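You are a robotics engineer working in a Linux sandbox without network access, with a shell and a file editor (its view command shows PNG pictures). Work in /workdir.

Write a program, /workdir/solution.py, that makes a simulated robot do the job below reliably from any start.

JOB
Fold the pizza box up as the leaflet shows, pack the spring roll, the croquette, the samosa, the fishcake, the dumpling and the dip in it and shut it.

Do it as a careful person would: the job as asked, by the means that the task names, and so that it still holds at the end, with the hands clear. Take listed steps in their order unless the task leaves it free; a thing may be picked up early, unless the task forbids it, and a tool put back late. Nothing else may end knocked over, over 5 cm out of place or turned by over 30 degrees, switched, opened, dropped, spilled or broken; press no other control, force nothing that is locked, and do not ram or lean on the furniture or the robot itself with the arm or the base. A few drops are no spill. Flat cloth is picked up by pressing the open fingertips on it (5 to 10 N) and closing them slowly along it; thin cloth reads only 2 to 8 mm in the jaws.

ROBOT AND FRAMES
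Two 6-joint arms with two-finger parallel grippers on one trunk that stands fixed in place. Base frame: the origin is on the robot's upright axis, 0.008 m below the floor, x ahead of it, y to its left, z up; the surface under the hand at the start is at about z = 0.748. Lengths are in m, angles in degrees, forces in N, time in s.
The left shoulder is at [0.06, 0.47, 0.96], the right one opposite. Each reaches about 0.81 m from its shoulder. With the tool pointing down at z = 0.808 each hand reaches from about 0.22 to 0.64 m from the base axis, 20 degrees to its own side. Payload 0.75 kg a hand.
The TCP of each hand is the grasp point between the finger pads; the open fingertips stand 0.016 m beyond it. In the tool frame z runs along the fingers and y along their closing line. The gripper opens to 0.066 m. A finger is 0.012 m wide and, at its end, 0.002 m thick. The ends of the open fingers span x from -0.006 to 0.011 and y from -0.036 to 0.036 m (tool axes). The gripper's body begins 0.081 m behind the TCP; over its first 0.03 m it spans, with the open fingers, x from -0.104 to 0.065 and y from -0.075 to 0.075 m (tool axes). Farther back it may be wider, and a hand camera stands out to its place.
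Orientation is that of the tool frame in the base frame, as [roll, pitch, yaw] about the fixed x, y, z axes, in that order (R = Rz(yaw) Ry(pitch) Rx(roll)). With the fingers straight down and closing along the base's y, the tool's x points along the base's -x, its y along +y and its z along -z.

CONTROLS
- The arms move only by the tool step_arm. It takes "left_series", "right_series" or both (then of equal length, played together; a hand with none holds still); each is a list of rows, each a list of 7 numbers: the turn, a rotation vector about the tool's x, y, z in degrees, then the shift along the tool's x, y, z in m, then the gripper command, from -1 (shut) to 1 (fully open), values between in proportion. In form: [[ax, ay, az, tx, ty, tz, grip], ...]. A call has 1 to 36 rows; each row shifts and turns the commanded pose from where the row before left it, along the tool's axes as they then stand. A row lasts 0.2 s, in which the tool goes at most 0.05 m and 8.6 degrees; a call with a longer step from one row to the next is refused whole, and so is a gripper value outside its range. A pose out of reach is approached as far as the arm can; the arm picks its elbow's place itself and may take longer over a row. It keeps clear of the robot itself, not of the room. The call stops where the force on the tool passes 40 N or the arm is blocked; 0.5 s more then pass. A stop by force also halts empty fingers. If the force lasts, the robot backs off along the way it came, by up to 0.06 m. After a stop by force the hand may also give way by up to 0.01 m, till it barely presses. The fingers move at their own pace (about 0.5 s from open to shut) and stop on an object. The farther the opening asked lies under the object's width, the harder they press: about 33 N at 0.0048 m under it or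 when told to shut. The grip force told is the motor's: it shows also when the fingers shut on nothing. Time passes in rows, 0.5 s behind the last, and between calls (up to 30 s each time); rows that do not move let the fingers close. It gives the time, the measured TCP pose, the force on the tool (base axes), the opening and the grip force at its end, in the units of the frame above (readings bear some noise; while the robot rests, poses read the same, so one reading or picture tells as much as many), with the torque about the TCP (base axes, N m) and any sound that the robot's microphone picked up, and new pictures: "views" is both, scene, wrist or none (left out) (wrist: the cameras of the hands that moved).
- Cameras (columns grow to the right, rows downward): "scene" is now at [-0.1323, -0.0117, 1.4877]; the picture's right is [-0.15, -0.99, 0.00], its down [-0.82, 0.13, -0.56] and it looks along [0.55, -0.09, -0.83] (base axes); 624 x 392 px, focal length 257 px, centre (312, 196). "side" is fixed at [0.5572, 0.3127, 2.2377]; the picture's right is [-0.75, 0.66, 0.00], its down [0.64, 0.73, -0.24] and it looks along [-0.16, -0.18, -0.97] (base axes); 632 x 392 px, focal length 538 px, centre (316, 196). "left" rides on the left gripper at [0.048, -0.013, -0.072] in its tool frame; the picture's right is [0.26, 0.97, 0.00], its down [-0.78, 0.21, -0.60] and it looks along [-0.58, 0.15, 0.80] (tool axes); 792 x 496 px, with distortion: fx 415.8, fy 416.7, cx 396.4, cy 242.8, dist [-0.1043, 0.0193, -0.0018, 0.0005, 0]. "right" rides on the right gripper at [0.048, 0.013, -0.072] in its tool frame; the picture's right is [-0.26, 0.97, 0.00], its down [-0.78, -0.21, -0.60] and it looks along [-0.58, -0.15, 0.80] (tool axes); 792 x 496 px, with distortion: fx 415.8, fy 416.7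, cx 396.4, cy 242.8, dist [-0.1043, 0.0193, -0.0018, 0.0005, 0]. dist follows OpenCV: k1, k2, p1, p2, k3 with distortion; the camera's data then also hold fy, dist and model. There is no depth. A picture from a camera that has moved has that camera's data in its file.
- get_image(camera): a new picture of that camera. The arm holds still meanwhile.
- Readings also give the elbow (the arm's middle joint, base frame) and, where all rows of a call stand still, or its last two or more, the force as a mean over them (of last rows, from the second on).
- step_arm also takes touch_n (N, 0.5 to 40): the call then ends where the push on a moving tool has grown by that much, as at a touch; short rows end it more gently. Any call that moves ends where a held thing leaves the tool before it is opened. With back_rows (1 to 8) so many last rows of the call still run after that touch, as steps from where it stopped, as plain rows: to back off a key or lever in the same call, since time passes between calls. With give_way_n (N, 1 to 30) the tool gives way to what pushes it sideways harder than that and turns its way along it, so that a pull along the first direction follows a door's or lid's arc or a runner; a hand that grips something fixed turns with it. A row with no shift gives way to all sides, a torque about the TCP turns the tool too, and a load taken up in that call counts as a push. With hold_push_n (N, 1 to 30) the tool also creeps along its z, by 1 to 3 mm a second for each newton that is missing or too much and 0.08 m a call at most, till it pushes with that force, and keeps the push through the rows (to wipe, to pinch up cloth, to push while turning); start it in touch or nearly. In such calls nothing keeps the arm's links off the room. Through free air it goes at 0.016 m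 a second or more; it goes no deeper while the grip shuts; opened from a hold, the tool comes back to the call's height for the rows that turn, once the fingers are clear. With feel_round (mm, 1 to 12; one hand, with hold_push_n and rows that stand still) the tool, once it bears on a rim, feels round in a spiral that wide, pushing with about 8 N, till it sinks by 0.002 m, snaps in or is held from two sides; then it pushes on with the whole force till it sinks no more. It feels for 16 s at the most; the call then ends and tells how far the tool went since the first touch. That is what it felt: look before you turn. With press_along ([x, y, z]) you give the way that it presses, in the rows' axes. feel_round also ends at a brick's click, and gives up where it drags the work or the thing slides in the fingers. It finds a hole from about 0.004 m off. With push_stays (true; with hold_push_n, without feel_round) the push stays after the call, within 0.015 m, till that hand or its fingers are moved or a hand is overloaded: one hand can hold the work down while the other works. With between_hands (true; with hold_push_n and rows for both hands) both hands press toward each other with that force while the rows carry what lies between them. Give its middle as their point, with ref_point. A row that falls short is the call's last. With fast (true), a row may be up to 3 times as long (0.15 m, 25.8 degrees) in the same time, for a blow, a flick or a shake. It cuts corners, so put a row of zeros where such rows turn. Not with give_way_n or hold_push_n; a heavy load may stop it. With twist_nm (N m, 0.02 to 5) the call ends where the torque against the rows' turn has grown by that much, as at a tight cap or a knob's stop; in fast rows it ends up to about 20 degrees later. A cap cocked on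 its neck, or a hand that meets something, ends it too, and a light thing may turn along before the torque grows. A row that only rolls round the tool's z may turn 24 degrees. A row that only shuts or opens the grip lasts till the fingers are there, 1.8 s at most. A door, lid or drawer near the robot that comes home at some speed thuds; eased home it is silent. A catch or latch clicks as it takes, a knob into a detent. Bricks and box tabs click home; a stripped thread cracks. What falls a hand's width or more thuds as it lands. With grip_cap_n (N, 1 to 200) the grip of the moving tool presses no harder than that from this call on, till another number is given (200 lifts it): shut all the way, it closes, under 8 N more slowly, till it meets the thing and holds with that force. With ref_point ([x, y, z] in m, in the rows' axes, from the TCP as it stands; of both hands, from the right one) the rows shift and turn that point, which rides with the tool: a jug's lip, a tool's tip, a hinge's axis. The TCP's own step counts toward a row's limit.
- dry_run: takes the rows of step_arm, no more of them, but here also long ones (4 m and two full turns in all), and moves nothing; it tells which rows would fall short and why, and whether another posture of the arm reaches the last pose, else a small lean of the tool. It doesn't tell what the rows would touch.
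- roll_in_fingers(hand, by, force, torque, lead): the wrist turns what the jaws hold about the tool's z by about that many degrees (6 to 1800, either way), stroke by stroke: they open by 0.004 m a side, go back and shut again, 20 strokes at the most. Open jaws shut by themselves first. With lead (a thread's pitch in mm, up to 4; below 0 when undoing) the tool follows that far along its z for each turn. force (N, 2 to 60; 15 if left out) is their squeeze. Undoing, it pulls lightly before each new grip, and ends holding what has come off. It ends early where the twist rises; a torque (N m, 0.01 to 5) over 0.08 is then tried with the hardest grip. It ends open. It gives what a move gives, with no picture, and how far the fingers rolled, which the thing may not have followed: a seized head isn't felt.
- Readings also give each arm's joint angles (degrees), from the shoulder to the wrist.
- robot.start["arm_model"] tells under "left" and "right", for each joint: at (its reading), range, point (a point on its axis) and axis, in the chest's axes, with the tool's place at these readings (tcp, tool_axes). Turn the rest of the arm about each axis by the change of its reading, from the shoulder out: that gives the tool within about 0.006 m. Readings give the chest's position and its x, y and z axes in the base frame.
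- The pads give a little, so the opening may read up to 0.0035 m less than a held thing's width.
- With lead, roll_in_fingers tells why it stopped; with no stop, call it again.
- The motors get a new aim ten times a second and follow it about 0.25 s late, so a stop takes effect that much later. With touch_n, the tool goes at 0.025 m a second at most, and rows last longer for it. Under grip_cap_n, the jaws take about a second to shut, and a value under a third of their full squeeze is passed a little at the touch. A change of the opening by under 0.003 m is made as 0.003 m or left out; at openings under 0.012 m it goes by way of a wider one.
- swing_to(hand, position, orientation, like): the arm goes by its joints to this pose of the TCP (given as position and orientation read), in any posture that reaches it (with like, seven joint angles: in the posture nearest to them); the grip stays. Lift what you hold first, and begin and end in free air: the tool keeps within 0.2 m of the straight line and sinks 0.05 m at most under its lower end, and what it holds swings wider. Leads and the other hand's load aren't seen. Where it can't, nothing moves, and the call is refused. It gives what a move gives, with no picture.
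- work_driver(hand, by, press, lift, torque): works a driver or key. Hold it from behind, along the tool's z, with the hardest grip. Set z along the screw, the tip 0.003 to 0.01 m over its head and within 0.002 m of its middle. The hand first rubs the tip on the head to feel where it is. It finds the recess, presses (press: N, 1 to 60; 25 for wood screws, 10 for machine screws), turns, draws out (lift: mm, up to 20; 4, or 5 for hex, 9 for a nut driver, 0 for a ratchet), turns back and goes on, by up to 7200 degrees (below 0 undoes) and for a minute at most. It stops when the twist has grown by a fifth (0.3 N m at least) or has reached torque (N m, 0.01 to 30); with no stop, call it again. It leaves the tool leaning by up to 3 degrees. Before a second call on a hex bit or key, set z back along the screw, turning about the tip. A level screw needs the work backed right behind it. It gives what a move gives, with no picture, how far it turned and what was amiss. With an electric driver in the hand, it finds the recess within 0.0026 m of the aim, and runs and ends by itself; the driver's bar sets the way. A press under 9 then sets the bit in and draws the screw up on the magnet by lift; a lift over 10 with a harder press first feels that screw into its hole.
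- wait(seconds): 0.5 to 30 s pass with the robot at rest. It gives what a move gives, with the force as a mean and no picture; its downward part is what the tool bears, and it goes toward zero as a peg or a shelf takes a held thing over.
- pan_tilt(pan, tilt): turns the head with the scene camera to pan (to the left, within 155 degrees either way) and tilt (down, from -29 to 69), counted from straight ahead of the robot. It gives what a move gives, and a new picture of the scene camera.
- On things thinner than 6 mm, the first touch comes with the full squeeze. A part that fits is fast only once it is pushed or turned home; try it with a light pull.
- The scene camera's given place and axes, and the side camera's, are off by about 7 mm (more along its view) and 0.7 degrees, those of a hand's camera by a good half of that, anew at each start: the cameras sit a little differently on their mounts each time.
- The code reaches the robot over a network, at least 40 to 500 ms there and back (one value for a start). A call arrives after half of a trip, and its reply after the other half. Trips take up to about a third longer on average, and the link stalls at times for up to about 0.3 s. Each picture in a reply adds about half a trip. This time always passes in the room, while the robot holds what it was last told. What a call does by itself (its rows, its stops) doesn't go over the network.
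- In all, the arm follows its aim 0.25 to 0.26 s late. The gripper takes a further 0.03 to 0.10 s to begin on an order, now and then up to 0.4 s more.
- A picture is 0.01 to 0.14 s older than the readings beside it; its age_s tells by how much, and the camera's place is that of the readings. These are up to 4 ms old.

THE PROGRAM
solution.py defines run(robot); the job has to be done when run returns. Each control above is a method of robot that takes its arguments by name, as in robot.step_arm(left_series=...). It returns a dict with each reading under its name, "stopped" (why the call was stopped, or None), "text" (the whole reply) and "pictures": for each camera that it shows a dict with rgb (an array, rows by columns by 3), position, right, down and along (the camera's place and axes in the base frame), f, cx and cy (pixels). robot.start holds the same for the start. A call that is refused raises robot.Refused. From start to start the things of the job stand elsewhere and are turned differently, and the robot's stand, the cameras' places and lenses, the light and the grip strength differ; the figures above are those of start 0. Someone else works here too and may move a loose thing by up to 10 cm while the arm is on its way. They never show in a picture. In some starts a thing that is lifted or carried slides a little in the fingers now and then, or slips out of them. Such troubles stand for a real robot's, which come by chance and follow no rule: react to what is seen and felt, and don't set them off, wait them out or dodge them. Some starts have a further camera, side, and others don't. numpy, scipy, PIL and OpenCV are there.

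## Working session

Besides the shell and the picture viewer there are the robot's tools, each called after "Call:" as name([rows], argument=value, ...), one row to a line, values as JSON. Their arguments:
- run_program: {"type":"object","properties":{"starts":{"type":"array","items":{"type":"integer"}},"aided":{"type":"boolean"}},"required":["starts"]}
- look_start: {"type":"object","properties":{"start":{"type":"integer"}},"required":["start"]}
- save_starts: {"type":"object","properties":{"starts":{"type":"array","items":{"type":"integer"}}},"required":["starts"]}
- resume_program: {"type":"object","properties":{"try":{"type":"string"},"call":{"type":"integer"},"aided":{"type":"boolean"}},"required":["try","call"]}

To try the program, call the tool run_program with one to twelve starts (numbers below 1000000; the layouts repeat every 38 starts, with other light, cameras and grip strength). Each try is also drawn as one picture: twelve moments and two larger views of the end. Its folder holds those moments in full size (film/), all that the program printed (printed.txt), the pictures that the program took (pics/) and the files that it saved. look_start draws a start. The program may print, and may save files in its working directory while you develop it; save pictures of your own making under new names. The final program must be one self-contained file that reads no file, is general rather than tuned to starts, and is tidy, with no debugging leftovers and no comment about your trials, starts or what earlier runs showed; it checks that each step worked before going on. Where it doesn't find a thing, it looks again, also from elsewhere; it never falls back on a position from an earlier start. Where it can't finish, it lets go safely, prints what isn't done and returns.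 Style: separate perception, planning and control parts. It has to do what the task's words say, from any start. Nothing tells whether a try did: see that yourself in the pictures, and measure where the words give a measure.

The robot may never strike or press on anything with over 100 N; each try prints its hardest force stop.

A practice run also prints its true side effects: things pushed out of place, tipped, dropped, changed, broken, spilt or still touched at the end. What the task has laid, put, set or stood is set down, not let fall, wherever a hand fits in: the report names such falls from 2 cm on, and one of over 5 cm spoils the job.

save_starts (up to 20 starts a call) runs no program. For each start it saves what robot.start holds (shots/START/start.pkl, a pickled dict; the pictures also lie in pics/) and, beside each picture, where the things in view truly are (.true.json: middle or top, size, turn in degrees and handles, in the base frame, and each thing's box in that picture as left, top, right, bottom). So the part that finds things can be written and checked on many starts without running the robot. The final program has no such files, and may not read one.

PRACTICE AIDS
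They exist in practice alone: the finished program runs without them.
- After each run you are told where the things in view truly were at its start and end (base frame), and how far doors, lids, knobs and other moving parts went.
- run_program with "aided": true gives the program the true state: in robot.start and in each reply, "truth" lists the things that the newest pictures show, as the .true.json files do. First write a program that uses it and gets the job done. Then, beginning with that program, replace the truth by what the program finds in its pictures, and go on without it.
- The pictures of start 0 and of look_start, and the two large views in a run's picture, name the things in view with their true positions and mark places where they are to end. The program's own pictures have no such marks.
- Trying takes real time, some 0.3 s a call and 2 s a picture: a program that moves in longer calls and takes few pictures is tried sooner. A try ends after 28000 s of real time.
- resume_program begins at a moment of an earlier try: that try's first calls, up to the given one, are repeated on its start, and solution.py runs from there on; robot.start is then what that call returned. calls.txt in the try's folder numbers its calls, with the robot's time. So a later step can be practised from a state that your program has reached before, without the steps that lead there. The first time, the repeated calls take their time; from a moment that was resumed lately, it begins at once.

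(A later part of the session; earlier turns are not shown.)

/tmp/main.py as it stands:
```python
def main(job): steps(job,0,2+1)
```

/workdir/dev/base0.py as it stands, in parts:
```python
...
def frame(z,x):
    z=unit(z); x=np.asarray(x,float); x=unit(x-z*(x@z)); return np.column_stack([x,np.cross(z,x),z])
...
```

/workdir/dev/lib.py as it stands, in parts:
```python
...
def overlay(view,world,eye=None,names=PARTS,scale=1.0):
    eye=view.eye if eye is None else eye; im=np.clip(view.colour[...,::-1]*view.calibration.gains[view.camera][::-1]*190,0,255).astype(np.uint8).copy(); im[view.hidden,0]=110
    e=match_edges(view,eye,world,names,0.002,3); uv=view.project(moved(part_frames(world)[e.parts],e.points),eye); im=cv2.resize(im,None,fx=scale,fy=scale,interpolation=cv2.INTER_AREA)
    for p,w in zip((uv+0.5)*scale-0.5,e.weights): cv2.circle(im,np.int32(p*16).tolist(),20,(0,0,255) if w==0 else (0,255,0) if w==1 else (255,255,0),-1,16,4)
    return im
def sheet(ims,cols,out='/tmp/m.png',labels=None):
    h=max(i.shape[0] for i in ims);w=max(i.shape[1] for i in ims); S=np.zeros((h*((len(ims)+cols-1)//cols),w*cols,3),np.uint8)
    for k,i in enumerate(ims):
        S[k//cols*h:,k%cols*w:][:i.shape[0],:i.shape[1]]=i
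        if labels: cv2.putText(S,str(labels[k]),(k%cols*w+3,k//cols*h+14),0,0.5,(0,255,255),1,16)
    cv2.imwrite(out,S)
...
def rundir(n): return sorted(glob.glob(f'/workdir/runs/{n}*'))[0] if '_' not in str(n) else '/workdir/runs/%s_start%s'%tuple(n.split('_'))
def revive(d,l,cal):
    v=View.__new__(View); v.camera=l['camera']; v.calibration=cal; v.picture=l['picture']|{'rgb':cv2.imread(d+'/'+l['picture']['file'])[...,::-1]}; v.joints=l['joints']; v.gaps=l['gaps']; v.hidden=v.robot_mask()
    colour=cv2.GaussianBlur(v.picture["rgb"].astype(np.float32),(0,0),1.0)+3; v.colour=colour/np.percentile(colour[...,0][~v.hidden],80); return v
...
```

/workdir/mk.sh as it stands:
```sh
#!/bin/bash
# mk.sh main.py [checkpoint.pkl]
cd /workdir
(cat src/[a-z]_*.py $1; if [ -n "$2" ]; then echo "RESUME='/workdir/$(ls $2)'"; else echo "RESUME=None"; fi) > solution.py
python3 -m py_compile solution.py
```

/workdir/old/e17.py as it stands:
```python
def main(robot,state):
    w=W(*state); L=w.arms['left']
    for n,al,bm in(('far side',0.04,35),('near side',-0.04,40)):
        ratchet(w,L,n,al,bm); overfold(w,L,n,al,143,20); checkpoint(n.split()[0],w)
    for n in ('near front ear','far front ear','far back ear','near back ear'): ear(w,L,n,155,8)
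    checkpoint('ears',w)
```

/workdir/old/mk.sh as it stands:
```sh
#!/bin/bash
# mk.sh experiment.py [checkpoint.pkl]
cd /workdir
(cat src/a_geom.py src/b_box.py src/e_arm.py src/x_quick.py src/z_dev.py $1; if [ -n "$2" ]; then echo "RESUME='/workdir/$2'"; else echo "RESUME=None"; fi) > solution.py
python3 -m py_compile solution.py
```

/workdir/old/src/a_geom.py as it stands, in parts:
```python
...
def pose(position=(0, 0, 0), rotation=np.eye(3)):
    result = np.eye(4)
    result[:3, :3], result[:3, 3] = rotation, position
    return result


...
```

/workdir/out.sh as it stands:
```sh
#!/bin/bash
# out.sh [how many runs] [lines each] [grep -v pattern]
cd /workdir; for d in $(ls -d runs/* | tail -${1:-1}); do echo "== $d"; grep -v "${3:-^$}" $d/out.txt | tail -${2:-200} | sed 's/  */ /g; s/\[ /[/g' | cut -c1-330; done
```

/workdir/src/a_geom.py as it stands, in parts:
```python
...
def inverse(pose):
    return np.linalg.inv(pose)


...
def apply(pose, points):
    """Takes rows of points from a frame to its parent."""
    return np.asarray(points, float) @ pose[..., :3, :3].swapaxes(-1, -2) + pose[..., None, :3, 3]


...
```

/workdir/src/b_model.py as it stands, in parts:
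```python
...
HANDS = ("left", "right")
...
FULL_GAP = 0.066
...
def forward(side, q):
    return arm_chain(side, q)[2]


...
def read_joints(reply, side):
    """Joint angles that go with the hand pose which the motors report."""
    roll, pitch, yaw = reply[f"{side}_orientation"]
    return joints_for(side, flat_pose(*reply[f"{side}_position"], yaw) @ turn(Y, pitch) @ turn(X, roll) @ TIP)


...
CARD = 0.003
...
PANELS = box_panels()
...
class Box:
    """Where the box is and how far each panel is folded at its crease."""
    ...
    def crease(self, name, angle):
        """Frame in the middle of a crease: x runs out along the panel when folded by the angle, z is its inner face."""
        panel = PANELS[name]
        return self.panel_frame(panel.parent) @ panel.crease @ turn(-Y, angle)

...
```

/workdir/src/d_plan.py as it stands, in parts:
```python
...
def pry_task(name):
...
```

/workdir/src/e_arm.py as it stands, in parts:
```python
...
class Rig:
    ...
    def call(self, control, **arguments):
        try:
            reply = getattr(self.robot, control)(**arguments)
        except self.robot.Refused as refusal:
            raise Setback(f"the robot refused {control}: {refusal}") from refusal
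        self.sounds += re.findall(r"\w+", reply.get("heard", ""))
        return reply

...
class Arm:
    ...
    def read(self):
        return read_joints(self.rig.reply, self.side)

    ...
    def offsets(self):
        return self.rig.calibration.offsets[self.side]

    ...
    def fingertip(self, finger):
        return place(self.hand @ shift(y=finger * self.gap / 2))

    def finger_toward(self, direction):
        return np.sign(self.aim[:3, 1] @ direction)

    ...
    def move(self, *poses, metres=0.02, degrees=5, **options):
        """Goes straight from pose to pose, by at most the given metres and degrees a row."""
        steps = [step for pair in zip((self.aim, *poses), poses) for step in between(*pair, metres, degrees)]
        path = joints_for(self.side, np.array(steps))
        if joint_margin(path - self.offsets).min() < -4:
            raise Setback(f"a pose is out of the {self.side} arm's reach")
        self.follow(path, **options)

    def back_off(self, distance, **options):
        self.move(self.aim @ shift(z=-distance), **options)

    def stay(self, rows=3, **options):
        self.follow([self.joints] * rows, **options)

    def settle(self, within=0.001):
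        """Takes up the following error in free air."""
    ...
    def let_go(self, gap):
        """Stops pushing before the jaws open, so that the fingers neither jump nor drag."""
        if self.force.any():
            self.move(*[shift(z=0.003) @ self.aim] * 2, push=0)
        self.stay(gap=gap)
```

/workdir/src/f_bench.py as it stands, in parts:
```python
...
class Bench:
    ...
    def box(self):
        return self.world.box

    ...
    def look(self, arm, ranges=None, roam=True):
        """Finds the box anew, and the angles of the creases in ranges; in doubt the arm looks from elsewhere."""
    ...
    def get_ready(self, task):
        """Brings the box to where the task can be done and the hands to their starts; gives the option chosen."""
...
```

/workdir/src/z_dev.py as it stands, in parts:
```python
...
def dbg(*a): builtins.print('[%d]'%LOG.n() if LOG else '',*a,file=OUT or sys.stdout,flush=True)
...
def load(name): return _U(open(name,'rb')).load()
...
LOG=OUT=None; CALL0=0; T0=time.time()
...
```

```bash
cd /workdir && cat > dev/cl.py <<'E'
exec(open('/workdir/dev/lib.py').read())
d=rundir(sys.argv[1]); L=pickle.load(open(d+'/log.pkl','rb')); cal,w,looks=load(d+'/looks.pkl'); n0=load(d+'/ck_end.pkl')[0]-len(L)+1; a,b=int(sys.argv[2]),int(sys.argv[3])
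for i in range(a,b+1):
    n,k,r=L[i-n0]
    if n!='step_arm': continue
    F=([l['result'][0] for l in looks if l['n']<=i and l['result']] or [looks[0]['frame']])[-1]
    for h in HANDS:
        if h+'_series' in k:
            R=np.array(k[h+'_series']); q=read_joints(r,h); H=inverse(F)@forward(h,q+cal.offsets[h]); g=r[h+'_finger_gap']; T=apply(H,[(0,g/2,0),(0,-g/2,0)])*1e3
            print(i,h[0],len(R),'%.0f,%.0f,%.1f|%.0f,%.0f,%.1f'%tuple(T.ravel()),'F%d,%d,%d'%tuple(r[h+'_wrist_force']),'g%.1f/%.0f f%.0f'%(g*1e3,(R[-1,6]+1)*33,r[h+'_finger_force']),*(q.round().astype(int) if i==a or len(sys.argv)>4 else ()),(r['stopped'] or '')[:40])
E
cat > dev/lk.py <<'E'
exec(open('/workdir/dev/lib.py').read())
d=rundir(sys.argv[1]); cal,w,looks=load(d+'/looks.pkl'); ims=[]; sc=float(sys.argv[2])
for i in sys.argv[3:]:
    i,_,c=i.partition(':'); l=looks[int(i)]; w.box=Box(*(l['result'] or (l['frame'],l['angles'])))
    ims+=[overlay(revive(d,v,cal),w,names=PANELS,scale=sc) for k,v in enumerate(l['views']) if not c or str(k) in c]
sheet(ims,min(3,len(ims)))
E
python3 dev/cl.py 058_10 64 119; python3 dev/lk.py 058_23 0.5 15 11
```

```text
64 l 4 155,1,7.2|90,1,13.8 F-1,0,1 g66.0/66 f0 -33 30 108 -4 47 61 
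65 l 1 156,1,5.7|91,1,12.1 F-3,2,2 g66.0/66 f0 
66 l 1 157,0,5.9|92,0,12.3 F3,-1,-3 g66.0/66 f0 
67 l 1 159,-1,10.0|93,-1,15.8 F3,-3,-3 g66.0/66 f0 
68 l 1 157,0,8.4|91,0,14.6 F0,0,2 g66.0/66 f0 
69 l 2 156,1,-0.1|90,1,6.3 F-2,2,6 g65.7/66 f0 
70 l 3 156,2,-0.3|91,2,6.0 F-2,2,20 g65.1/66 f0 
71 l 4 155,2,2.3|90,2,2.5 F5,1,28 g65.0/66 f0 
72 l 3 155,1,0.3|90,1,2.5 F2,3,25 g64.8/66 f0 
73 l 3 153,2,-0.1|90,2,2.3 F7,-1,22 g62.4/53 f17 
74 l 4 151,2,11.5|90,2,2.8 F7,0,23 g61.8/55 f13 
75 l 4 142,2,18.8|92,2,2.9 F4,0,22 g52.2/55 f0 
76 l 4 131,2,23.3|93,2,3.4 F5,1,13 g42.9/45 f0 
77 l 4 120,2,24.0|94,2,3.6 F5,1,19 g33.5/36 f0 
78 l 1 121,2,25.8|93,2,3.8 F2,0,0 g35.7/36 f0 
79 l 4 143,-2,45.1|91,-1,4.6 F0,1,-4 g65.7/66 f0 
80 l 8 156,-0,59.0|90,-0,59.0 F-3,1,1 g65.7/66 f0 
85 l 4 156,-2,9.3|91,-2,15.5 F0,-1,2 g65.7/66 f0 
86 l 1 155,-0,6.0|90,-0,12.6 F-1,0,1 g65.7/66 f0 
87 l 1 156,0,6.0|90,0,12.6 F2,-1,-1 g65.7/66 f0 
88 l 1 157,0,7.1|91,0,13.3 F2,-3,-3 g65.7/66 f0 
89 l 2 158,0,-0.1|92,-0,5.8 F0,0,2 g65.7/66 f0 
90 l 3 158,0,-0.6|93,0,5.3 F0,-1,14 g65.5/66 f0 
91 l 4 157,1,2.3|92,1,2.2 F6,0,23 g64.7/66 f0 
92 l 3 156,1,0.3|92,1,2.5 F2,2,24 g64.3/66 f0 
93 l 3 156,1,0.3|92,1,2.5 F3,2,23 g64.5/66 f0 
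94 l 3 156,1,-0.3|92,1,2.5 F3,1,23 g64.5/66 f0 
95 l 3 153,1,-0.4|93,1,2.4 F7,-2,21 g60.4/53 f16 
96 l 4 152,1,10.0|92,1,2.6 F7,0,25 g60.0/53 f15 
97 l 4 149,1,21.0|93,1,3.2 F6,0,26 g59.0/53 f12 
98 l 4 138,1,26.1|94,1,3.1 F6,-1,12 g49.8/52 f0 
99 l 4 125,2,27.5|93,2,3.2 F6,0,17 g40.0/43 f0 
100 l 1 124,1,29.9|90,1,3.7 F2,-2,0 g42.7/42 f0 
101 l 3 143,-0,45.3|91,-0,4.9 F0,0,-3 g65.7/66 f0 
102 l 8 156,0,59.8|91,0,59.2 F-4,2,1 g65.7/66 f0 
107 l 4 157,0,8.2|91,1,14.2 F0,0,2 g65.7/66 f0 
108 l 1 156,1,5.4|90,1,11.9 F-2,2,1 g65.7/66 f0 
109 l 1 156,0,6.1|91,-0,12.4 F0,0,-3 g65.7/66 f0 
110 l 1 157,-1,9.1|92,-1,15.3 F-1,-1,-3 g65.7/66 f0 
111 l 1 158,-1,9.1|93,-1,15.0 F0,0,0 g65.7/66 f0 
112 l 2 158,0,-0.2|93,0,5.7 F0,0,3 g65.5/66 f0 
113 l 3 159,0,-0.3|93,0,5.6 F0,1,17 g65.5/66 f0 
114 l 4 157,1,2.5|93,0,2.3 F7,0,24 g64.6/66 f0 
115 l 3 157,0,0.7|92,0,2.6 F3,2,25 g64.1/66 f0 
116 l 3 157,0,0.7|92,1,2.6 F3,2,26 g64.3/66 f0 
117 l 3 157,0,0.2|92,1,2.6 F3,2,26 g64.3/66 f0 
118 l 3 151,-0,-0.2|92,0,2.4 F6,0,22 g59.3/53 f13 
119 l 4 147,-0,0.3|96,-0,2.5 F0,0,0 g50.7/52 f1 stopped in row 2 (left hand): the force 
```

View /tmp/m.png

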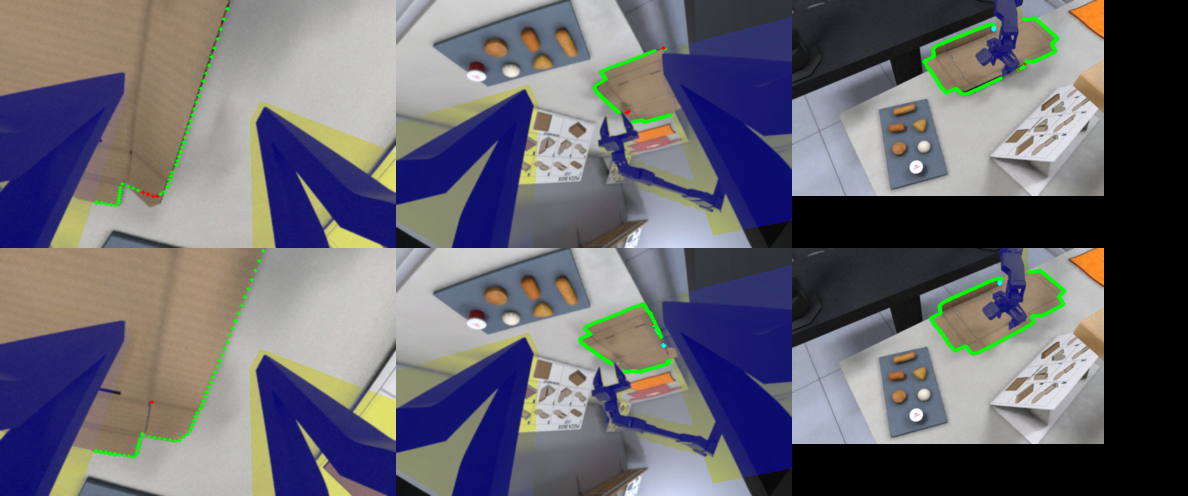

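```bash
cd /workdir && grep -H -A1 "level" runs/0[2-4]*/out.txt | grep -v "^--" | sed 's/  */ /g; s/\[ /[/g; s/runs.//; s/.out.txt//' | cut -c1-120 | tail -44; python3 dev/cl.py 058_23 66 78;python3 dev/cl.py 058_23 195 206
```

```text
035_start8:[622] level 2 -2.9 [-2. 1. 1.1 -1.4]
035_start8-[625] l 16 6.8 [14 0 8] [-1 0 -1] F [1 0 18] gap 45.6 f 0.1 0 rbe=75.3 lbe=71.1 rs=88.9
035_start8:[636] level 1 -2.7 [-1.6 1.3 1.3 -0.9]
035_start8-[638] l 7 5.8 [15 0 4] [-1 1 0] F [-1 2 23] gap 50.2 f 0.0 0 rbe=75.3 lbe=71.1 rs=88.9
035_start8:[649] level 1 -2.6 [-1.5 1.4 1.5 -0.8]
035_start8-[651] l 7 6.3 [15 0 5] [-1 2 0] F [0 0 20] gap 49.4 f 0.1 0 rbe=75.3 lbe=71.1 rs=88.9
035_start8:[665] level 1 -2.7 [-1.8 1.5 1.4 -1.1]
035_start8-[667] l 7 4.1 [16 0 5] [-3 1 -1] F [0 2 22] gap 50.9 f 0.1 0 rbe=75.3 lbe=71.1 rs=88.9
035_start8:[679] level 1 -2.7 [-1.7 1.5 1.5 -1.1]
035_start8-[682] l 16 5.8 [14 0 9] [-1 1 -1] F [-1 0 22] gap 49.4 f 0.0 0 rbe=75.3 lbe=71.1 rs=88.9
035_start8:[693] level 1 -2.6 [-1.7 1.2 1.6 -1. ]
035_start8-[696] l 16 7.0 [13 0 8] [0 2 -1] F [0 0 18] gap 44.6 f 0.0 0 rbe=75.3 lbe=71.1 rs=88.9
035_start8:[708] level 1 -2.7 [-1.7 1.5 1.5 -1.2]
035_start8-[710] l 7 4.9 [16 0 5] [-2 -1 -1] F [0 2 22] gap 51.4 f 0.1 0 rbe=75.3 lbe=71.1 rs=88.9
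037_start8:[632] level 1 -2.5 [-2.5 0.7 0.6 -2.1]
037_start8-[637] l 35 4.9 [6 0 15] [6 -3 0] F [-2 8 20] gap 47.0 f 7.1 0 lf=44.9 lbe=71.1 rbe=75.3
66 l 1 -156,71,7.2|-90,71,13.5 F1,-2,-2 g66.1/66 f0 -38 21 127 5 30 -124 
67 l 2 -156,71,-0.9|-90,71,5.8 F0,1,8 g66.1/66 f0 
68 l 3 -156,71,-0.9|-90,71,5.8 F0,0,20 g66.1/66 f0 
69 l 4 -155,71,2.0|-90,71,2.5 F-9,2,25 g65.0/66 f0 
70 l 3 -155,71,-0.3|-90,71,2.0 F-3,0,21 g65.0/66 f0 
71 l 3 -153,71,-0.3|-90,71,2.1 F-7,1,18 g62.3/53 f18 
72 l 4 -151,71,10.8|-90,71,2.7 F-9,3,24 g61.9/55 f16 
73 l 4 -147,70,21.3|-90,70,2.8 F-11,3,24 g60.8/55 f16 
74 l 4 -137,70,27.1|-90,70,3.2 F-7,1,14 g52.4/54 f0 
75 l 4 -125,70,29.6|-91,70,3.5 F-9,2,14 g43.3/45 f0 
76 l 1 -125,71,31.6|-89,71,3.8 F-5,1,0 g45.6/45 f0 
77 l 3 -139,72,47.6|-86,72,7.7 F5,-2,-3 g66.1/66 f0 
78 l 8 -154,70,60.5|-88,71,60.3 F4,-2,-3 g66.1/66 f0 
195 l 3 157,0,0.5|92,-0,6.3 F-4,2,17 g65.4/66 f0 -27 53 65 -3 69 63 
196 l 4 157,1,3.3|91,1,3.3 F8,-1,23 g65.4/66 f0 
197 l 3 156,0,1.4|91,0,3.5 F0,2,24 g65.0/66 f0 
198 l 3 156,0,0.9|91,0,3.5 F1,4,26 g65.0/66 f0 
199 l 3 153,0,0.7|93,0,3.1 F11,-2,19 g60.4/53 f17 
200 l 4 150,1,10.8|93,1,3.3 F12,-3,19 g58.1/53 f14 
201 l 4 142,1,18.6|94,1,3.5 F8,-1,19 g50.2/51 f0 
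202 l 4 132,2,23.7|94,1,3.6 F9,0,14 g43.3/43 f0 
203 l 4 123,2,26.4|93,1,3.7 F8,-2,14 g37.2/36 f0 
204 l 1 121,-2,30.2|90,-2,6.1 F4,-2,-3 g39.1/39 f0 
205 l 3 144,-1,50.0|92,-1,9.1 F0,0,-3 g66.1/66 f0 
206 l 8 156,1,59.1|90,1,58.9 F-7,4,0 g66.1/66 f0 
```

```bash
cd /workdir && grep -l "level" runs/*/out.txt runs/*/printed.txt | tr '\n' ' '; echo; grep -l "ratchet" old/e*.py | tr '\n' ' '; echo; for r in 023 024 025 026 027 028; do echo "# $r"; cat runs/${r}_*/out.txt runs/${r}_*/printed.txt 2>/dev/null| sed 's/  */ /g; s/\[ /[/g' | grep " gap " | head -5 | cut -c1-110; done
```

```text
runs/035_start8/out.txt runs/037_start8/out.txt 
old/e17.py old/e18.py old/e21.py old/e24.py old/e26.py 
# 023
# 024
[187] l 40 [11 0 20] [1 0 2] F [-6 5 23] gap 55.2 f 5.2 0 ls=50.2 rs=84.2
[190] l free [-0. -0.5 0.2 0. 0.3 -0.5] [22 0 52] [1 1 2] F [4 -4 -2] gap 66.0 f 0.0 0 ls=21.4 rs=84.2
[203] l 40 [5 0 17] [1 -1 2] F [-6 6 24] gap 46.6 f 6.5 0 ls=75.2 rs=84.2
[206] l free [0.2 -0.3 0.2 0.1 0.1 -0.4] [19 0 52] [0 -1 -1] F [4 -4 -2] gap 66.0 f 0.1 0 ls=35.2
[219] l 8 [8 0 5] [0 0 1] F [-5 3 27] gap 49.4 f 0.0 0 ls=52.8 rs=84
# 025
[268] l grip [-104 -143 32] [-3 2 -1] F [1 -3 -1] gap 2.2 f 21.0 0 ls=84 rs=83.5
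[269] l top box [0.353, 0.27, 0.745] y12.0 t0 lfe=154.1 ls=87.2 rs=83.4 [-94 -64 32] [-1 1 -1] F [5 -4 -2] gap
[273] l done box [0.354, 0.269, 0.745] y13.0 t0 lfe=72.8 ls=85 rs=83.4 [-69 -109 75] [-1 1 -2] F [4 -6 -2] gap
[285] l grip [105 -143 32] [-1 -1 1] F [-4 3 -1] gap 1.9 f 20.0 0 rs=83.7 lfe=72.9 ls=85
[286] l top box [0.367, 0.288, 0.745] y4.0 t0 rfe=157.2 rs=88 lfe=73 ls=84.9 [94 -64 32] [0 -1 1] F [-6 3 5] g
# 026
[356] l 40 [8 0 19] [2 -1 0] F [4 -4 14] gap 48.0 f 0.1 0 wt=5.3 rfe=74.7 lfe=73.2 rs=84.5 ls=85.1 rbe=74.8
[359] l free [0.3 -0.2 -0.1 0.3 0.3 -0.1] [19 0 52] [-1 -1 0] F [-6 9 1] gap 65.5 f 0.0 0 wt=5.3 rfe=74.7 lfe=
[371] l 29 [12 0 16] [6 -1 1] F [3 -7 11] gap 53.3 f 4.5 0 iw=12.7 wt=25.1 rfe=74.8 lfe=73.3 rs=84.5 ls=85.1
[374] l free [0.3 0.1 -0.8 0.3 0.5 -0.2] [19 0 52] [0 0 -1] F [-6 7 1] gap 66.0 f 0.0 0 wt=7.3 rfe=74.8 lfe=73
[390] l 40 [8 0 20] [3 0 2] F [4 -8 14] gap 53.3 f 5.2 0 iw=13 wt=38.7 rfe=74.9 lfe=73.4 rs=84.4 ls=85.1 rbe=7
# 027
[465] r under box [0.379, 0.247, 0.745] y0.0 t0 wt=19.2 lbe=70.9 rbe=75.1 lfe=73.6 ls=85 [-65 -205 3] [-2 -6 -
[468] r 0.25 box [0.379, 0.247, 0.745] y0.0 t0 iw=11 lfe=73.6 wt=47.9 fw=9.6 lbe=70.9 rbe=75.1 ls=85 [-65 -176
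[471] r 0.5 box [0.379, 0.247, 0.745] y0.0 t0 iw=11.5 lfe=73.6 wt=58.8 fw=23.4 lbe=70.9 rbe=75.1 ls=85 [-65 -1
[474] r 0.75 box [0.379, 0.247, 0.745] y0.0 t0 iw=10.3 lfe=81.1 wt=58 fw=51.7 lbe=70.9 rbe=75.1 ls=82 [-65 -11
[477] r 1.0 box [0.379, 0.247, 0.745] y0.0 t0 lfe=88.5 iw=8.2 wt=51.4 fw=84.5 lbe=70.9 rbe=75.1 ls=82 [-65 -83
# 028
[465] r under box [0.379, 0.247, 0.745] y0.0 t0 wt=20.1 lbe=70.9 rbe=75.1 lfe=73.6 ls=85 [-65 -205 3] [-2 -5 -
[468] r 0.25 box [0.379, 0.247, 0.745] y0.0 t0 iw=11.4 lfe=73.6 wt=49.3 fw=9.8 lbe=70.9 rbe=75.1 ls=85 [-65 -1
[471] r 0.5 box [0.379, 0.248, 0.745] y0.0 t0 iw=11.9 lfe=73.7 wt=59.9 fw=25 lbe=70.9 rbe=75.1 ls=84.9 [-65 -1
[474] r 0.75 box [0.379, 0.248, 0.745] y0.0 t0 lfe=81.5 iw=10.4 wt=59.7 fw=53.1 lbe=70.9 rbe=75.1 ls=81.9 [-65
[477] r 1.0 box [0.379, 0.248, 0.745] y0.0 t0 lfe=87.6 iw=9.2 wt=56.8 fw=80 lbe=70.9 rbe=75.1 ls=81.9 [-65 -89
```

```bash
cd /workdir && python3 - <<'E'
exec(open('/workdir/dev/lib.py').read())
def show(run,a,b):
    L=pickle.load(open(rundir(run)+'/log.pkl','rb'))
    for i,(n,k,r) in list(enumerate(L))[a:b]:
        if n=='step_arm' and 'left_series' in k:
            h='left'; R=np.array(k[h+'_series']); H=forward(h,read_joints(r,h)); g=r[h+'_finger_gap']; T=apply(H,[(0,g/2,0),(0,-g/2,0)])*1e3
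            print(i,len(R),'t%.1f'%r['clock'],'%.1f %.1f'%tuple(T[:,2]),'F%d,%d,%d'%tuple(r[h+'_wrist_force']),'g%.1f/%.0f f%.0f'%(g*1e3,(R[-1,6]+1)*33,r[h+'_finger_force']),k.get('grip_cap_n'))
L=pickle.load(open(rundir('024')+'/log.pkl','rb')); i0=[i for i,(n,k,r) in enumerate(L) if k.get('grip_cap_n')==18][0]; show('024',i0-3,i0+6); show('058_23',70,76)
for d in ['024','058_23','058_10']: print([l for l in open(rundir(d)+'/calls.txt')][:1])
E
```

```text
Traceback (most recent call last):
  File "<stdin>", line 8, in <module>
IndexError: list index out of range
```

```bash
cd /workdir && cat > /tmp/t.py <<'E'
exec(open('/workdir/dev/lib.py').read())
for d in sorted(glob.glob('runs/*'))[17:]:
    try: L=pickle.load(open(d+'/log.pkl','rb'))
    except: continue
    out=''; on=False; cnt=0
    for i,(n,k,r) in enumerate(L):
        if n=='step_arm' and 'left_series' in k:
            h='left'; g=r[h+'_finger_gap']; go=(k[h+'_series'][-1][6]+1)*33; H=forward(h,read_joints(r,h)); lean=abs(np.degrees(np.arcsin(H[2,1])))
            if not on and r[h+'_finger_force']>3 and g>0.056 and lean<5: on=True; out='%s %d cap%s: '%(d[5:],i,k.get('grip_cap_n')); t0=r['clock']
            if on:
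                out+=' [%.0f° %.1fs g%.1f/%.0f f%.0f]'%(lean,r['clock']-t0,g*1e3,go,r[h+'_finger_force'])
                if r[h+'_finger_force']<1:
                    on=False; cnt+=1
                    if cnt<4: print(out[:200])
E
python3 /tmp/t.py | grep -v "^035\|^058" | tail -22; grep -n "def ratchet" -A28 old/e17.py | grep -n "cap_n" | cut -c1-330
```

```text
019_start8 14 cap15:  [5° 0.0s g63.4/55 f13] [5° 1.7s g62.6/56 f15] [14° 3.5s g55.4/56 f0]
019_start8 32 capNone:  [5° 0.0s g59.5/53 f15] [14° 1.3s g58.6/52 f13] [24° 2.7s g54.5/52 f7] [34° 3.9s g49.4/48 f8] [2° 6.4s g57.4/57 f0]
019_start8 51 capNone:  [4° 0.0s g59.3/54 f10] [14° 1.8s g57.6/52 f9] [24° 3.6s g55.7/51 f10] [34° 5.3s g52.8/49 f9] [2° 7.7s g62.4/61 f6] [3° 8.9s g65.8/66 f1] [3° 10.1s g65.5/66 f0]
021_start8 25 cap15:  [1° 0.0s g61.7/55 f13] [10° 1.8s g61.0/55 f15] [21° 3.5s g60.0/54 f15] [32° 5.3s g56.6/53 f10] [43° 7.0s g50.4/50 f7] [44° 7.9s g54.2/54 f0]
022_start8 26 cap15:  [1° 0.0s g61.7/55 f13] [10° 1.8s g61.0/55 f15] [21° 3.5s g60.0/54 f16] [32° 5.2s g56.6/53 f10] [43° 7.0s g50.4/50 f4] [43° 7.8s g61.2/66 f0]
023_start8 28 cap15:  [1° 0.0s g61.9/55 f14] [10° 1.7s g61.2/55 f15] [21° 3.5s g58.8/54 f11] [32° 4.7s g55.2/52 f10] [34° 5.7s g54.5/48 f0]
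024_start8 28 cap13:  [0° 0.0s g60.7/55 f13] [10° 1.5s g60.0/54 f11] [21° 2.9s g59.0/53 f8] [32° 4.8s g57.4/52 f7] [43° 6.8s g55.2/50 f5] [43° 7.6s g58.1/57 f0]
024_start8 44 cap10:  [0° 0.0s g57.1/55 f7] [10° 2.0s g55.4/50 f9] [21° 3.9s g53.3/48 f7] [32° 5.9s g50.2/46 f7] [43° 7.3s g46.6/43 f6] [42° 8.6s g46.6/49 f0]
026_start8 28 cap13:  [3° 0.0s g63.6/55 f11] [8° 1.6s g62.9/57 f10] [19° 3.0s g61.9/56 f7] [30° 5.0s g56.9/55 f4] [42° 6.4s g48.0/50 f0]
026_start8 44 cap13:  [2° 0.0s g60.2/55 f12] [8° 1.5s g59.8/53 f11] [19° 2.9s g59.0/53 f8] [31° 4.8s g53.3/52 f4] [31° 6.4s g56.4/55 f0]
026_start8 62 cap13:  [2° 0.0s g64.1/55 f11] [8° 1.4s g63.6/57 f10] [19° 2.9s g62.4/57 f6] [31° 4.8s g59.3/55 f6] [42° 6.4s g53.3/52 f5] [42° 7.8s g55.7/55 f0]
031_start8 43 cap13:  [4° 0.0s g60.2/55 f13] [5° 1.6s g53.0/53 f0]
031_start8 59 cap13:  [4° 0.0s g61.0/55 f13] [5° 2.0s g54.0/54 f0]
031_start8 75 cap13:  [4° 0.0s g64.3/55 f12] [5° 2.0s g58.1/57 f1]
036_start8 15 capNone:  [3° 0.0s g58.1/51 f8] [1° 1.0s g57.8/51 f8] [1° 2.0s g57.8/51 f8] [1° 3.0s g57.8/51 f8] [3° 4.5s g57.6/51 f9] [6° 6.2s g51.4/51 f0]
036_start8 43 cap10:  [4° 0.0s g60.7/51 f10] [4° 1.1s g60.7/51 f9] [2° 2.1s g60.5/51 f9] [0° 3.1s g60.5/51 f10] [0° 4.1s g60.5/51 f9] [2° 5.1s g60.2/51 f8] [5° 6.7s g50.4/51 f0]
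036_start8 69 cap14:  [5° 0.0s g60.0/51 f13] [4° 1.1s g60.0/51 f12] [2° 2.1s g60.0/51 f12] [0° 3.1s g59.8/51 f11] [0° 4.1s g59.8/51 f11] [2° 5.3s g59.5/51 f13] [5° 6.3s g59.3/51 f12] [9° 8.0s g50.2/51
037_start8 23 cap18:  [4° 0.0s g58.1/50 f15] [6° 2.0s g57.4/51 f16] [16° 3.9s g55.0/50 f15] [26° 5.8s g51.8/48 f9] [35° 7.3s g47.0/45 f7] [35° 8.6s g48.5/49 f0]
```

```bash
cd /workdir && cat > /tmp/x1.py <<'E'
def main(b):
    name='far side'; way,=b.get_ready(pry_task(name)); arm=b.arms[way.side]
    for trial,(cap,clear,inward) in enumerate([(18,.0005,5),(12,.0005,0),(18,-.0003,5),(12,-.0003,0),(8,-.0003,0),(12,-.001,0),(18,0.0005,0),(12,.0012,0)]):
        outward=Box(b.box.frame).crease(name,0)[:3,0]; gap=FULL_GAP; pose,pin=partial(way.pose,b.box,0.0106),arm.finger_toward(-outward); push=-18*Z-inward*outward
        arm.move(pose(0.0135,-5.5,gap),gap=gap); arm.settle(0.0015); arm.move(pose(0.005,-5.5,gap),metres=0.005); arm.stay(push=-8*Z,finger=-pin); table=arm.fingertip(-pin)[2]
        arm.move(*[pose(CARD/2,0,gap)]*3,degrees=3,push=push,finger=pin); h,lean=arm.fingertip(pin)[2]-pose(0,0,gap)[2,3],0
        lean-=np.degrees((arm.fingertip(-pin)[2]-table-0.0012)/gap); arm.move(*[pose(h,lean,gap)]*3)
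        lean-=np.degrees((arm.fingertip(-pin)[2]-table-clear)/gap); arm.move(*[pose(h,lean,gap)]*3); s='z%.1f '%((arm.fingertip(-pin)[2]-table)*1e3)
        st=lambda:'[%.1f g%.1f f%.0f]'%((arm.fingertip(-pin)[2]-table)*1e3,arm.gap*1e3,b.rig.reply['left_finger_force'])
        arm.move(*[pose(h,lean,gap-0.005)]*3,gap=gap-0.013,squeeze=cap); s+=st(); b.rig.call('get_image',camera='left')
        for l in (5,10,14,14,14,14):
            arm.move(*[pose(h,l,arm.gap-0.0005)]*2,degrees=3); s+=st()
            if trial in(0,3): b.rig.call('get_image',camera='left')
            if b.rig.reply['left_finger_force']<1: break
        dbg(cap,clear,inward,s); arm.move(pose(h,lean,arm.gap)); arm.let_go(FULL_GAP); arm.move(b.box.frame@way.keys[0]); b.look(arm,{name:(0,16)})
E
./mk.sh /tmp/x1.py runs/058_start10/ck_0.pkl
```

```text
(no output)
```

Call:
resume_program(try="058_start10", call=58, aided=true)

```text
start 10: the program ran to its end; ended at 302 s after 199 calls; force stops 0; side effects: none; picture: runs/059_start10/film.png
truly, at the start (base frame, m): pizza box middle [0.253, 0.247, 0.742], turned 2.0 degrees; spring roll middle [0.339, -0.047, 0.762], turned -157.0 degrees; pizza box inside top [0.253, 0.248, 0.743], turned 2.0 degrees; croquette middle [0.324, -0.124, 0.763], turned -166.0 degrees; samosa middle [0.41, -0.11, 0.761], turned -151.0 degrees; fishcake middle [0.345, -0.201, 0.759], turned -161.0 degrees; dumpling middle [0.43, -0.188, 0.763], turned -169.0 degrees; dip middle [0.415, -0.267, 0.766], turned -146.0 degrees; pizza box wall top middle [0.258, 0.086, 0.742], turned to -0.0 degrees (shut 90.0, open 0.0); pizza box front wall middle [0.257, 0.114, 0.742], turned to -0.0 degrees (shut 90.0, open 0.0); pizza box inner wall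 middle [0.259, 0.057, 0.742], turned to 0.0 degrees (shut 90.0, open 0.0); pizza box right front ear middle [0.384, 0.118, 0.742], turned to -0.0 degrees (shut 90.0, open 0.0); chopping board middle [0.378, -0.158, 0.745], turned -161.0 degrees; pizza box left front ear middle [0.13, 0.11, 0.742], turned to -0.0 degrees (shut 90.0, open 0.0); pizza box right side middle [0.38, 0.251, 0.742], turned to 0.0 degrees (shut 90.0, open 0.0); pizza box left side middle [0.126, 0.243, 0.742], turned to -0.0 degrees (shut 90.0, open 0.0)
truly, at the end (base frame, m): pizza box middle [0.231, 0.247, 0.742], turned 3.0 degrees; spring roll middle [0.339, -0.047, 0.762], turned -157.0 degrees; pizza box inside top [0.231, 0.249, 0.744], turned 3.0 degrees; croquette middle [0.324, -0.124, 0.763], turned -166.0 degrees; samosa middle [0.41, -0.11, 0.761], turned -151.0 degrees; fishcake middle [0.345, -0.201, 0.759], turned -161.0 degrees; dumpling middle [0.43, -0.188, 0.763], turned -169.0 degrees; dip middle [0.415, -0.267, 0.766], turned -146.0 degrees; pizza box right side middle [0.357, 0.255, 0.749], turned to 16.9 degrees (shut 90.0, open 0.0); pizza box right front ear middle [0.364, 0.122, 0.749], turned to 0.1 degrees (shut 90.0, open 0.0); pizza box right back ear middle [0.349, 0.386, 0.75], turned to 0.3 degrees (shut 90.0, open 0.0); pizza box front wall middle [0.238, 0.115, 0.742], turned to -0.0 degrees (shut 90.0, open 0.0); pizza box back wall middle [0.223, 0.379, 0.742], turned to -0.0 degrees (shut 90.0, open 0.0); pizza box wall top middle [0.24, 0.087, 0.742], turned to 0.0 degrees (shut 90.0, open 0.0); pizza box inner wall middle [0.242, 0.058, 0.742], turned to 0.0 degrees (shut 90.0, open 0.0); pizza box leaflet middle [0.626, 0.233, 0.873], turned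 -91.0 degrees
truly, parts that move: pizza box wall top turns from 90 (shut) to 0 (open) degrees: -0 at the start, -0 to -0 on the way, 0 at the end; pizza box front wall turns from 90 (shut) to 0 (open) degrees: -0 at the start, -0 to 0.1 on the way, -0 at the end; pizza box inner wall turns from 90 (shut) to 0 (open) degrees: 0 at the start, 0 to 0 on the way, 0 at the end; pizza box right front ear turns from 90 (shut) to 0 (open) degrees: -0 at the start, -0 to 0.1 on the way, 0.1 at the end; pizza box left front ear turns from 90 (shut) to 0 (open) degrees: -0 at the start, -0 to -0 on the way, -0 at the end; pizza box right side turns from 90 (shut) to 0 (open) degrees: 0 at the start, 0 to 35.4 on the way, 16.9 at the end; pizza box left side turns from 90 (shut) to 0 (open) degrees: -0 at the start, -0 to -0 on the way, 0 at the end; pizza box back wall turns from 90 (shut) to 0 (open) degrees: -0 at the start, -0 to 0.1 on the way, -0 at the end
```

```bash
cd /workdir && ./out.sh 1; ls runs/059*/c0*left.jpg | cut -c18-22 | tr '\n' ' '
```

```text
== runs/059_start10
[63] look 0 box 254 245 y1.7 err 1 -2 0 -0.3 t0
[63] ready l[fs,0,1]
[84] 18 0.0005 5 z0.6 [0.2 g60.2 f15][8.0 g60.0 f14][13.2 g59.6 f13][17.4 g59.3 f12][17.4 g59.2 f13][17.4 g59.2 f12][17.4 g59.2 f13]
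[92] look 1 box 260 242 y3.0 err 0 -2 0 -0.0 t0 fs=4/4
[106] 12 0.0005 0 z0.3 [0.3 g60.0 f11][8.0 g59.5 f10][13.3 g59.1 f10][17.5 g58.7 f10][17.5 g58.7 f10][17.5 g58.7 f10][17.5 g58.7 f10]
[114] look 2 box 258 242 y2.9 err 1 -2 0 -0.1 t0 fs=7/7
[129] 18 -0.0003 5 z0.1 [0.5 g60.9 f17][8.1 g58.2 f11][13.5 g57.8 f10][17.2 g57.4 f9][17.2 g57.4 f9][17.2 g57.4 f9][17.1 g57.4 f9]
[137] look 3 box 249 242 y3.0 err 1 -2 0 -0.0 t0 fs=9/9
[157] 12 -0.0003 0 z-0.3 [0.1 g59.5 f11][8.4 g58.8 f11][13.2 g58.4 f10][17.0 g58.0 f8][17.0 g58.0 f8][17.0 g58.0 f8][17.0 g58.0 f8]
[165] look 4 box 245 244 y2.9 err 1 -2 0 -0.1 t0 fs=10/10
[181] 8 -0.0003 0 z-0.3 [-0.3 g63.3 f6][7.9 g62.4 f6][13.3 g61.7 f7][17.3 g61.1 f6][17.4 g61.1 f6][17.5 g61.1 f6][17.5 g61.1 f6]
[189] look 5 box 241 244 y2.8 err 1 -2 0 -0.2 t0 fs=11/12
[204] 12 -0.001 0 z-0.2 [0.0 g55.2 f6][8.0 g54.6 f4][12.7 g54.2 f3][16.3 g53.9 f2][16.3 g53.9 f2][16.3 g53.9 f2][16.3 g53.9 f2]
[212] look 6 box 237 244 y2.9 err 1 -2 0 -0.1 t0 fs=12/12
[227] 18 0.0005 0 z0.6 [0.2 g59.4 f13][8.0 g58.7 f12][13.1 g58.1 f11][17.0 g57.5 f9][17.1 g57.4 f9][17.2 g57.4 f9][17.2 g57.4 f9]
[235] look 7 box 235 244 y3.0 err 1 -3 0 0.0 t0 fs=15/16
[249] 12 0.0012 0 z1.1 [0.8 g58.5 f11][7.8 g57.8 f9][12.8 g57.1 f8][16.5 g56.6 f7][16.5 g56.6 f7][16.5 g56.6 f7][16.5 g56.6 f7]
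[257] look 8 box 231 246 y3.2 err 0 -1 0 0.2 t0 fs=16/17
[257] CK end t=301 real=232
c0061 c0072 c0074 c0076 c0078 c0080 c0082 c0084 c0090 c0100 c0112 c0123 c0135 c0145 c0147 c0149 c0151 c0153 c0155 c0157 c0163 c0175 c0187 c0198 c0210 c0221 c0233 c0243 c0255 
```

```bash
cd /workdir && cat > /tmp/x1.py <<'E'
def main(b):
    name='far side'; way,=b.get_ready(pry_task(name)); arm=b.arms[way.side]
    for trial,(cap,clear,inward) in enumerate([(14,.0003,0)]*3):
        angle=b.box.angles[name]; span=.0514*np.cos(np.radians(angle))+.0015*np.sin(np.radians(angle)); inside=0.062-span
        outward=Box(b.box.frame).crease(name,0)[:3,0]; gap=FULL_GAP; pose,pin=partial(way.pose,b.box,inside),arm.finger_toward(-outward); push=-17*Z-inward*outward
        arm.move(pose(0.0135,-5.5,gap),gap=gap); arm.settle(0.0015); arm.move(pose(0.005,-5.5,gap),metres=0.005); arm.stay(push=-8*Z,finger=-pin); table=arm.fingertip(-pin)[2]
        arm.move(*[pose(CARD/2,0,gap)]*3,degrees=3,push=push,finger=pin); h,lean=arm.fingertip(pin)[2]-pose(0,0,gap)[2,3],0
        lean-=np.degrees((arm.fingertip(-pin)[2]-table-0.0012)/gap); arm.move(*[pose(h,lean,gap)]*3)
        lean-=np.degrees((arm.fingertip(-pin)[2]-table-clear)/gap); arm.move(*[pose(h,lean,gap)]*3); s='z%.1f '%((arm.fingertip(-pin)[2]-table)*1e3)
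        st=lambda:'[%.1f g%.1f f%.0f F%d]'%((arm.fingertip(-pin)[2]-table)*1e3,arm.gap*1e3,b.rig.reply['left_finger_force'],b.rig.reply['left_wrist_force'][2])
        arm.move(*[pose(h,lean,gap-0.005)]*3,gap=0,squeeze=cap); s+=st(); b.rig.call('get_image',camera='left')
        for l in (10,17,24,31,38):
            arm.move(*[pose(h,l,arm.gap-0.0005)],degrees=3); s+=st()
            b.rig.call('get_image',camera='left'); s+=str(LOG.T.get(name,{}).get('now'))
            if b.rig.reply['left_finger_force']<1: break
        dbg(cap,clear,inward,s); arm.let_go(FULL_GAP); arm.back_off(0.07); b.look(arm,{name:(0,90)}); arm.move(b.box.frame@way.keys[0])
E
./mk.sh /tmp/x1.py runs/058_start10/ck_0.pkl
```

```text
(no output)
```

Call:
resume_program(try="058_start10", call=58, aided=true)

```text
start 10: the program ran to its end; ended at 174 s after 62 calls; force stops 0; side effects: none; picture: runs/060_start10/film.png
truly, at the start (base frame, m): pizza box middle [0.253, 0.247, 0.742], turned 2.0 degrees; spring roll middle [0.339, -0.047, 0.762], turned -157.0 degrees; pizza box inside top [0.253, 0.248, 0.743], turned 2.0 degrees; croquette middle [0.324, -0.124, 0.763], turned -166.0 degrees; samosa middle [0.41, -0.11, 0.761], turned -151.0 degrees; fishcake middle [0.345, -0.201, 0.759], turned -161.0 degrees; dumpling middle [0.43, -0.188, 0.763], turned -169.0 degrees; dip middle [0.415, -0.267, 0.766], turned -146.0 degrees; pizza box wall top middle [0.258, 0.086, 0.742], turned to -0.0 degrees (shut 90.0, open 0.0); pizza box front wall middle [0.257, 0.114, 0.742], turned to -0.0 degrees (shut 90.0, open 0.0); pizza box inner wall middle [0.259, 0.057, 0.742], turned to 0.0 degrees (shut 90.0, open 0.0); pizza box right front ear middle [0.384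, 0.118, 0.742], turned to -0.0 degrees (shut 90.0, open 0.0); chopping board middle [0.378, -0.158, 0.745], turned -161.0 degrees; pizza box left front ear middle [0.13, 0.11, 0.742], turned to -0.0 degrees (shut 90.0, open 0.0); pizza box right side middle [0.38, 0.251, 0.742], turned to 0.0 degrees (shut 90.0, open 0.0); pizza box left side middle [0.126, 0.243, 0.742], turned to -0.0 degrees (shut 90.0, open 0.0)
truly, at the end (base frame, m): pizza box middle [0.289, 0.248, 0.742], turned 4.0 degrees; spring roll middle [0.339, -0.047, 0.762], turned -157.0 degrees; pizza box inside top [0.289, 0.25, 0.743], turned 4.0 degrees; croquette middle [0.324, -0.124, 0.763], turned -166.0 degrees; samosa middle [0.41, -0.11, 0.761], turned -151.0 degrees; fishcake middle [0.345, -0.201, 0.759], turned -161.0 degrees; dumpling middle [0.43, -0.188, 0.763], turned -169.0 degrees; dip middle [0.415, -0.267, 0.766], turned -146.0 degrees; pizza box right side middle [0.416, 0.256, 0.742], turned to 0.1 degrees (shut 90.0, open 0.0); pizza box right back ear middle [0.407, 0.388, 0.742], turned to 0.1 degrees (shut 90.0, open 0.0); pizza box right front ear middle [0.425, 0.124, 0.742], turned to 0.0 degrees (shut 90.0, open 0.0); pizza box front wall middle [0.298, 0.116, 0.742], turned to -0.0 degrees (shut 90.0, open 0.0); pizza box back wall middle [0.28, 0.38, 0.742], turned to 0.0 degrees (shut 90.0, open 0.0); pizza box leaflet middle [0.626, 0.233, 0.873], turned -91.0 degrees; pizza box wall top middle [0.3, 0.087, 0.742], turned to 0.0 degrees (shut 90.0, open 0.0); pizza box inner wall middle [0.302, 0.059, 0.742], turned to 0.0 degrees (shut 90.0, open 0.0)
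truly, parts that move: pizza box wall top turns from 90 (shut) to 0 (open) degrees: -0 at the start, -0 to -0 on the way, 0 at the end; pizza box front wall turns from 90 (shut) to 0 (open) degrees: -0 at the start, -0 to -0 on the way, -0 at the end; pizza box inner wall turns from 90 (shut) to 0 (open) degrees: 0 at the start, 0 to 0 on the way, 0 at the end; pizza box right front ear turns from 90 (shut) to 0 (open) degrees: -0 at the start, -0 to -0 on the way, 0 at the end; pizza box left front ear turns from 90 (shut) to 0 (open) degrees: -0 at the start, -0 to -0 on the way, -0 at the end; pizza box right side turns from 90 (shut) to 0 (open) degrees: 0 at the start, 0 to 14.8 on the way, 0.1 at the end; pizza box left side turns from 90 (shut) to 0 (open) degrees: -0 at the start, -0 to -0 on the way, 0 at the end; pizza box back wall turns from 90 (shut) to 0 (open) degrees: -0 at the start, -0 to -0 on the way, 0 at the end
```

```bash
cd /workdir && ./out.sh 1; ls runs/060*/c0*left.jpg | cut -c18-22 | head -8| tr '\n' ' '
```

```text
== runs/060_start10
[63] look 0 box 254 245 y1.7 err 1 -2 0 -0.3 t0
[63] ready l[fs,0,1]
[73] 14 0.0003 0 z0.4 [0.1 g61.1 f13 F16][9.3 g38.1 f0 F20]0.0
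[80] look 1 box 267 244 y2.8 err 0 -2 0 -0.2 t0 fs=0/0
[91] 14 0.0003 0 z0.6 [0.9 g60.7 f13 F16][8.2 g31.5 f0 F18]0.0
[98] look 2 box 283 244 y3.9 err 1 -2 0 -0.1 t0 fs=0/0
[112] 14 0.0003 0 z-0.0 [0.8 g60.8 f13 F16][13.7 g60.2 f12 F18]14.8[11.2 g29.1 f0 F12]0.1
[119] look 3 box 290 246 y3.8 err 1 -2 0 -0.2 t0 fs=0/0
[120] CK end t=173 real=69
c0061 c0071 c0073 c0078 c0089 c0091 c0096 c0108 
```

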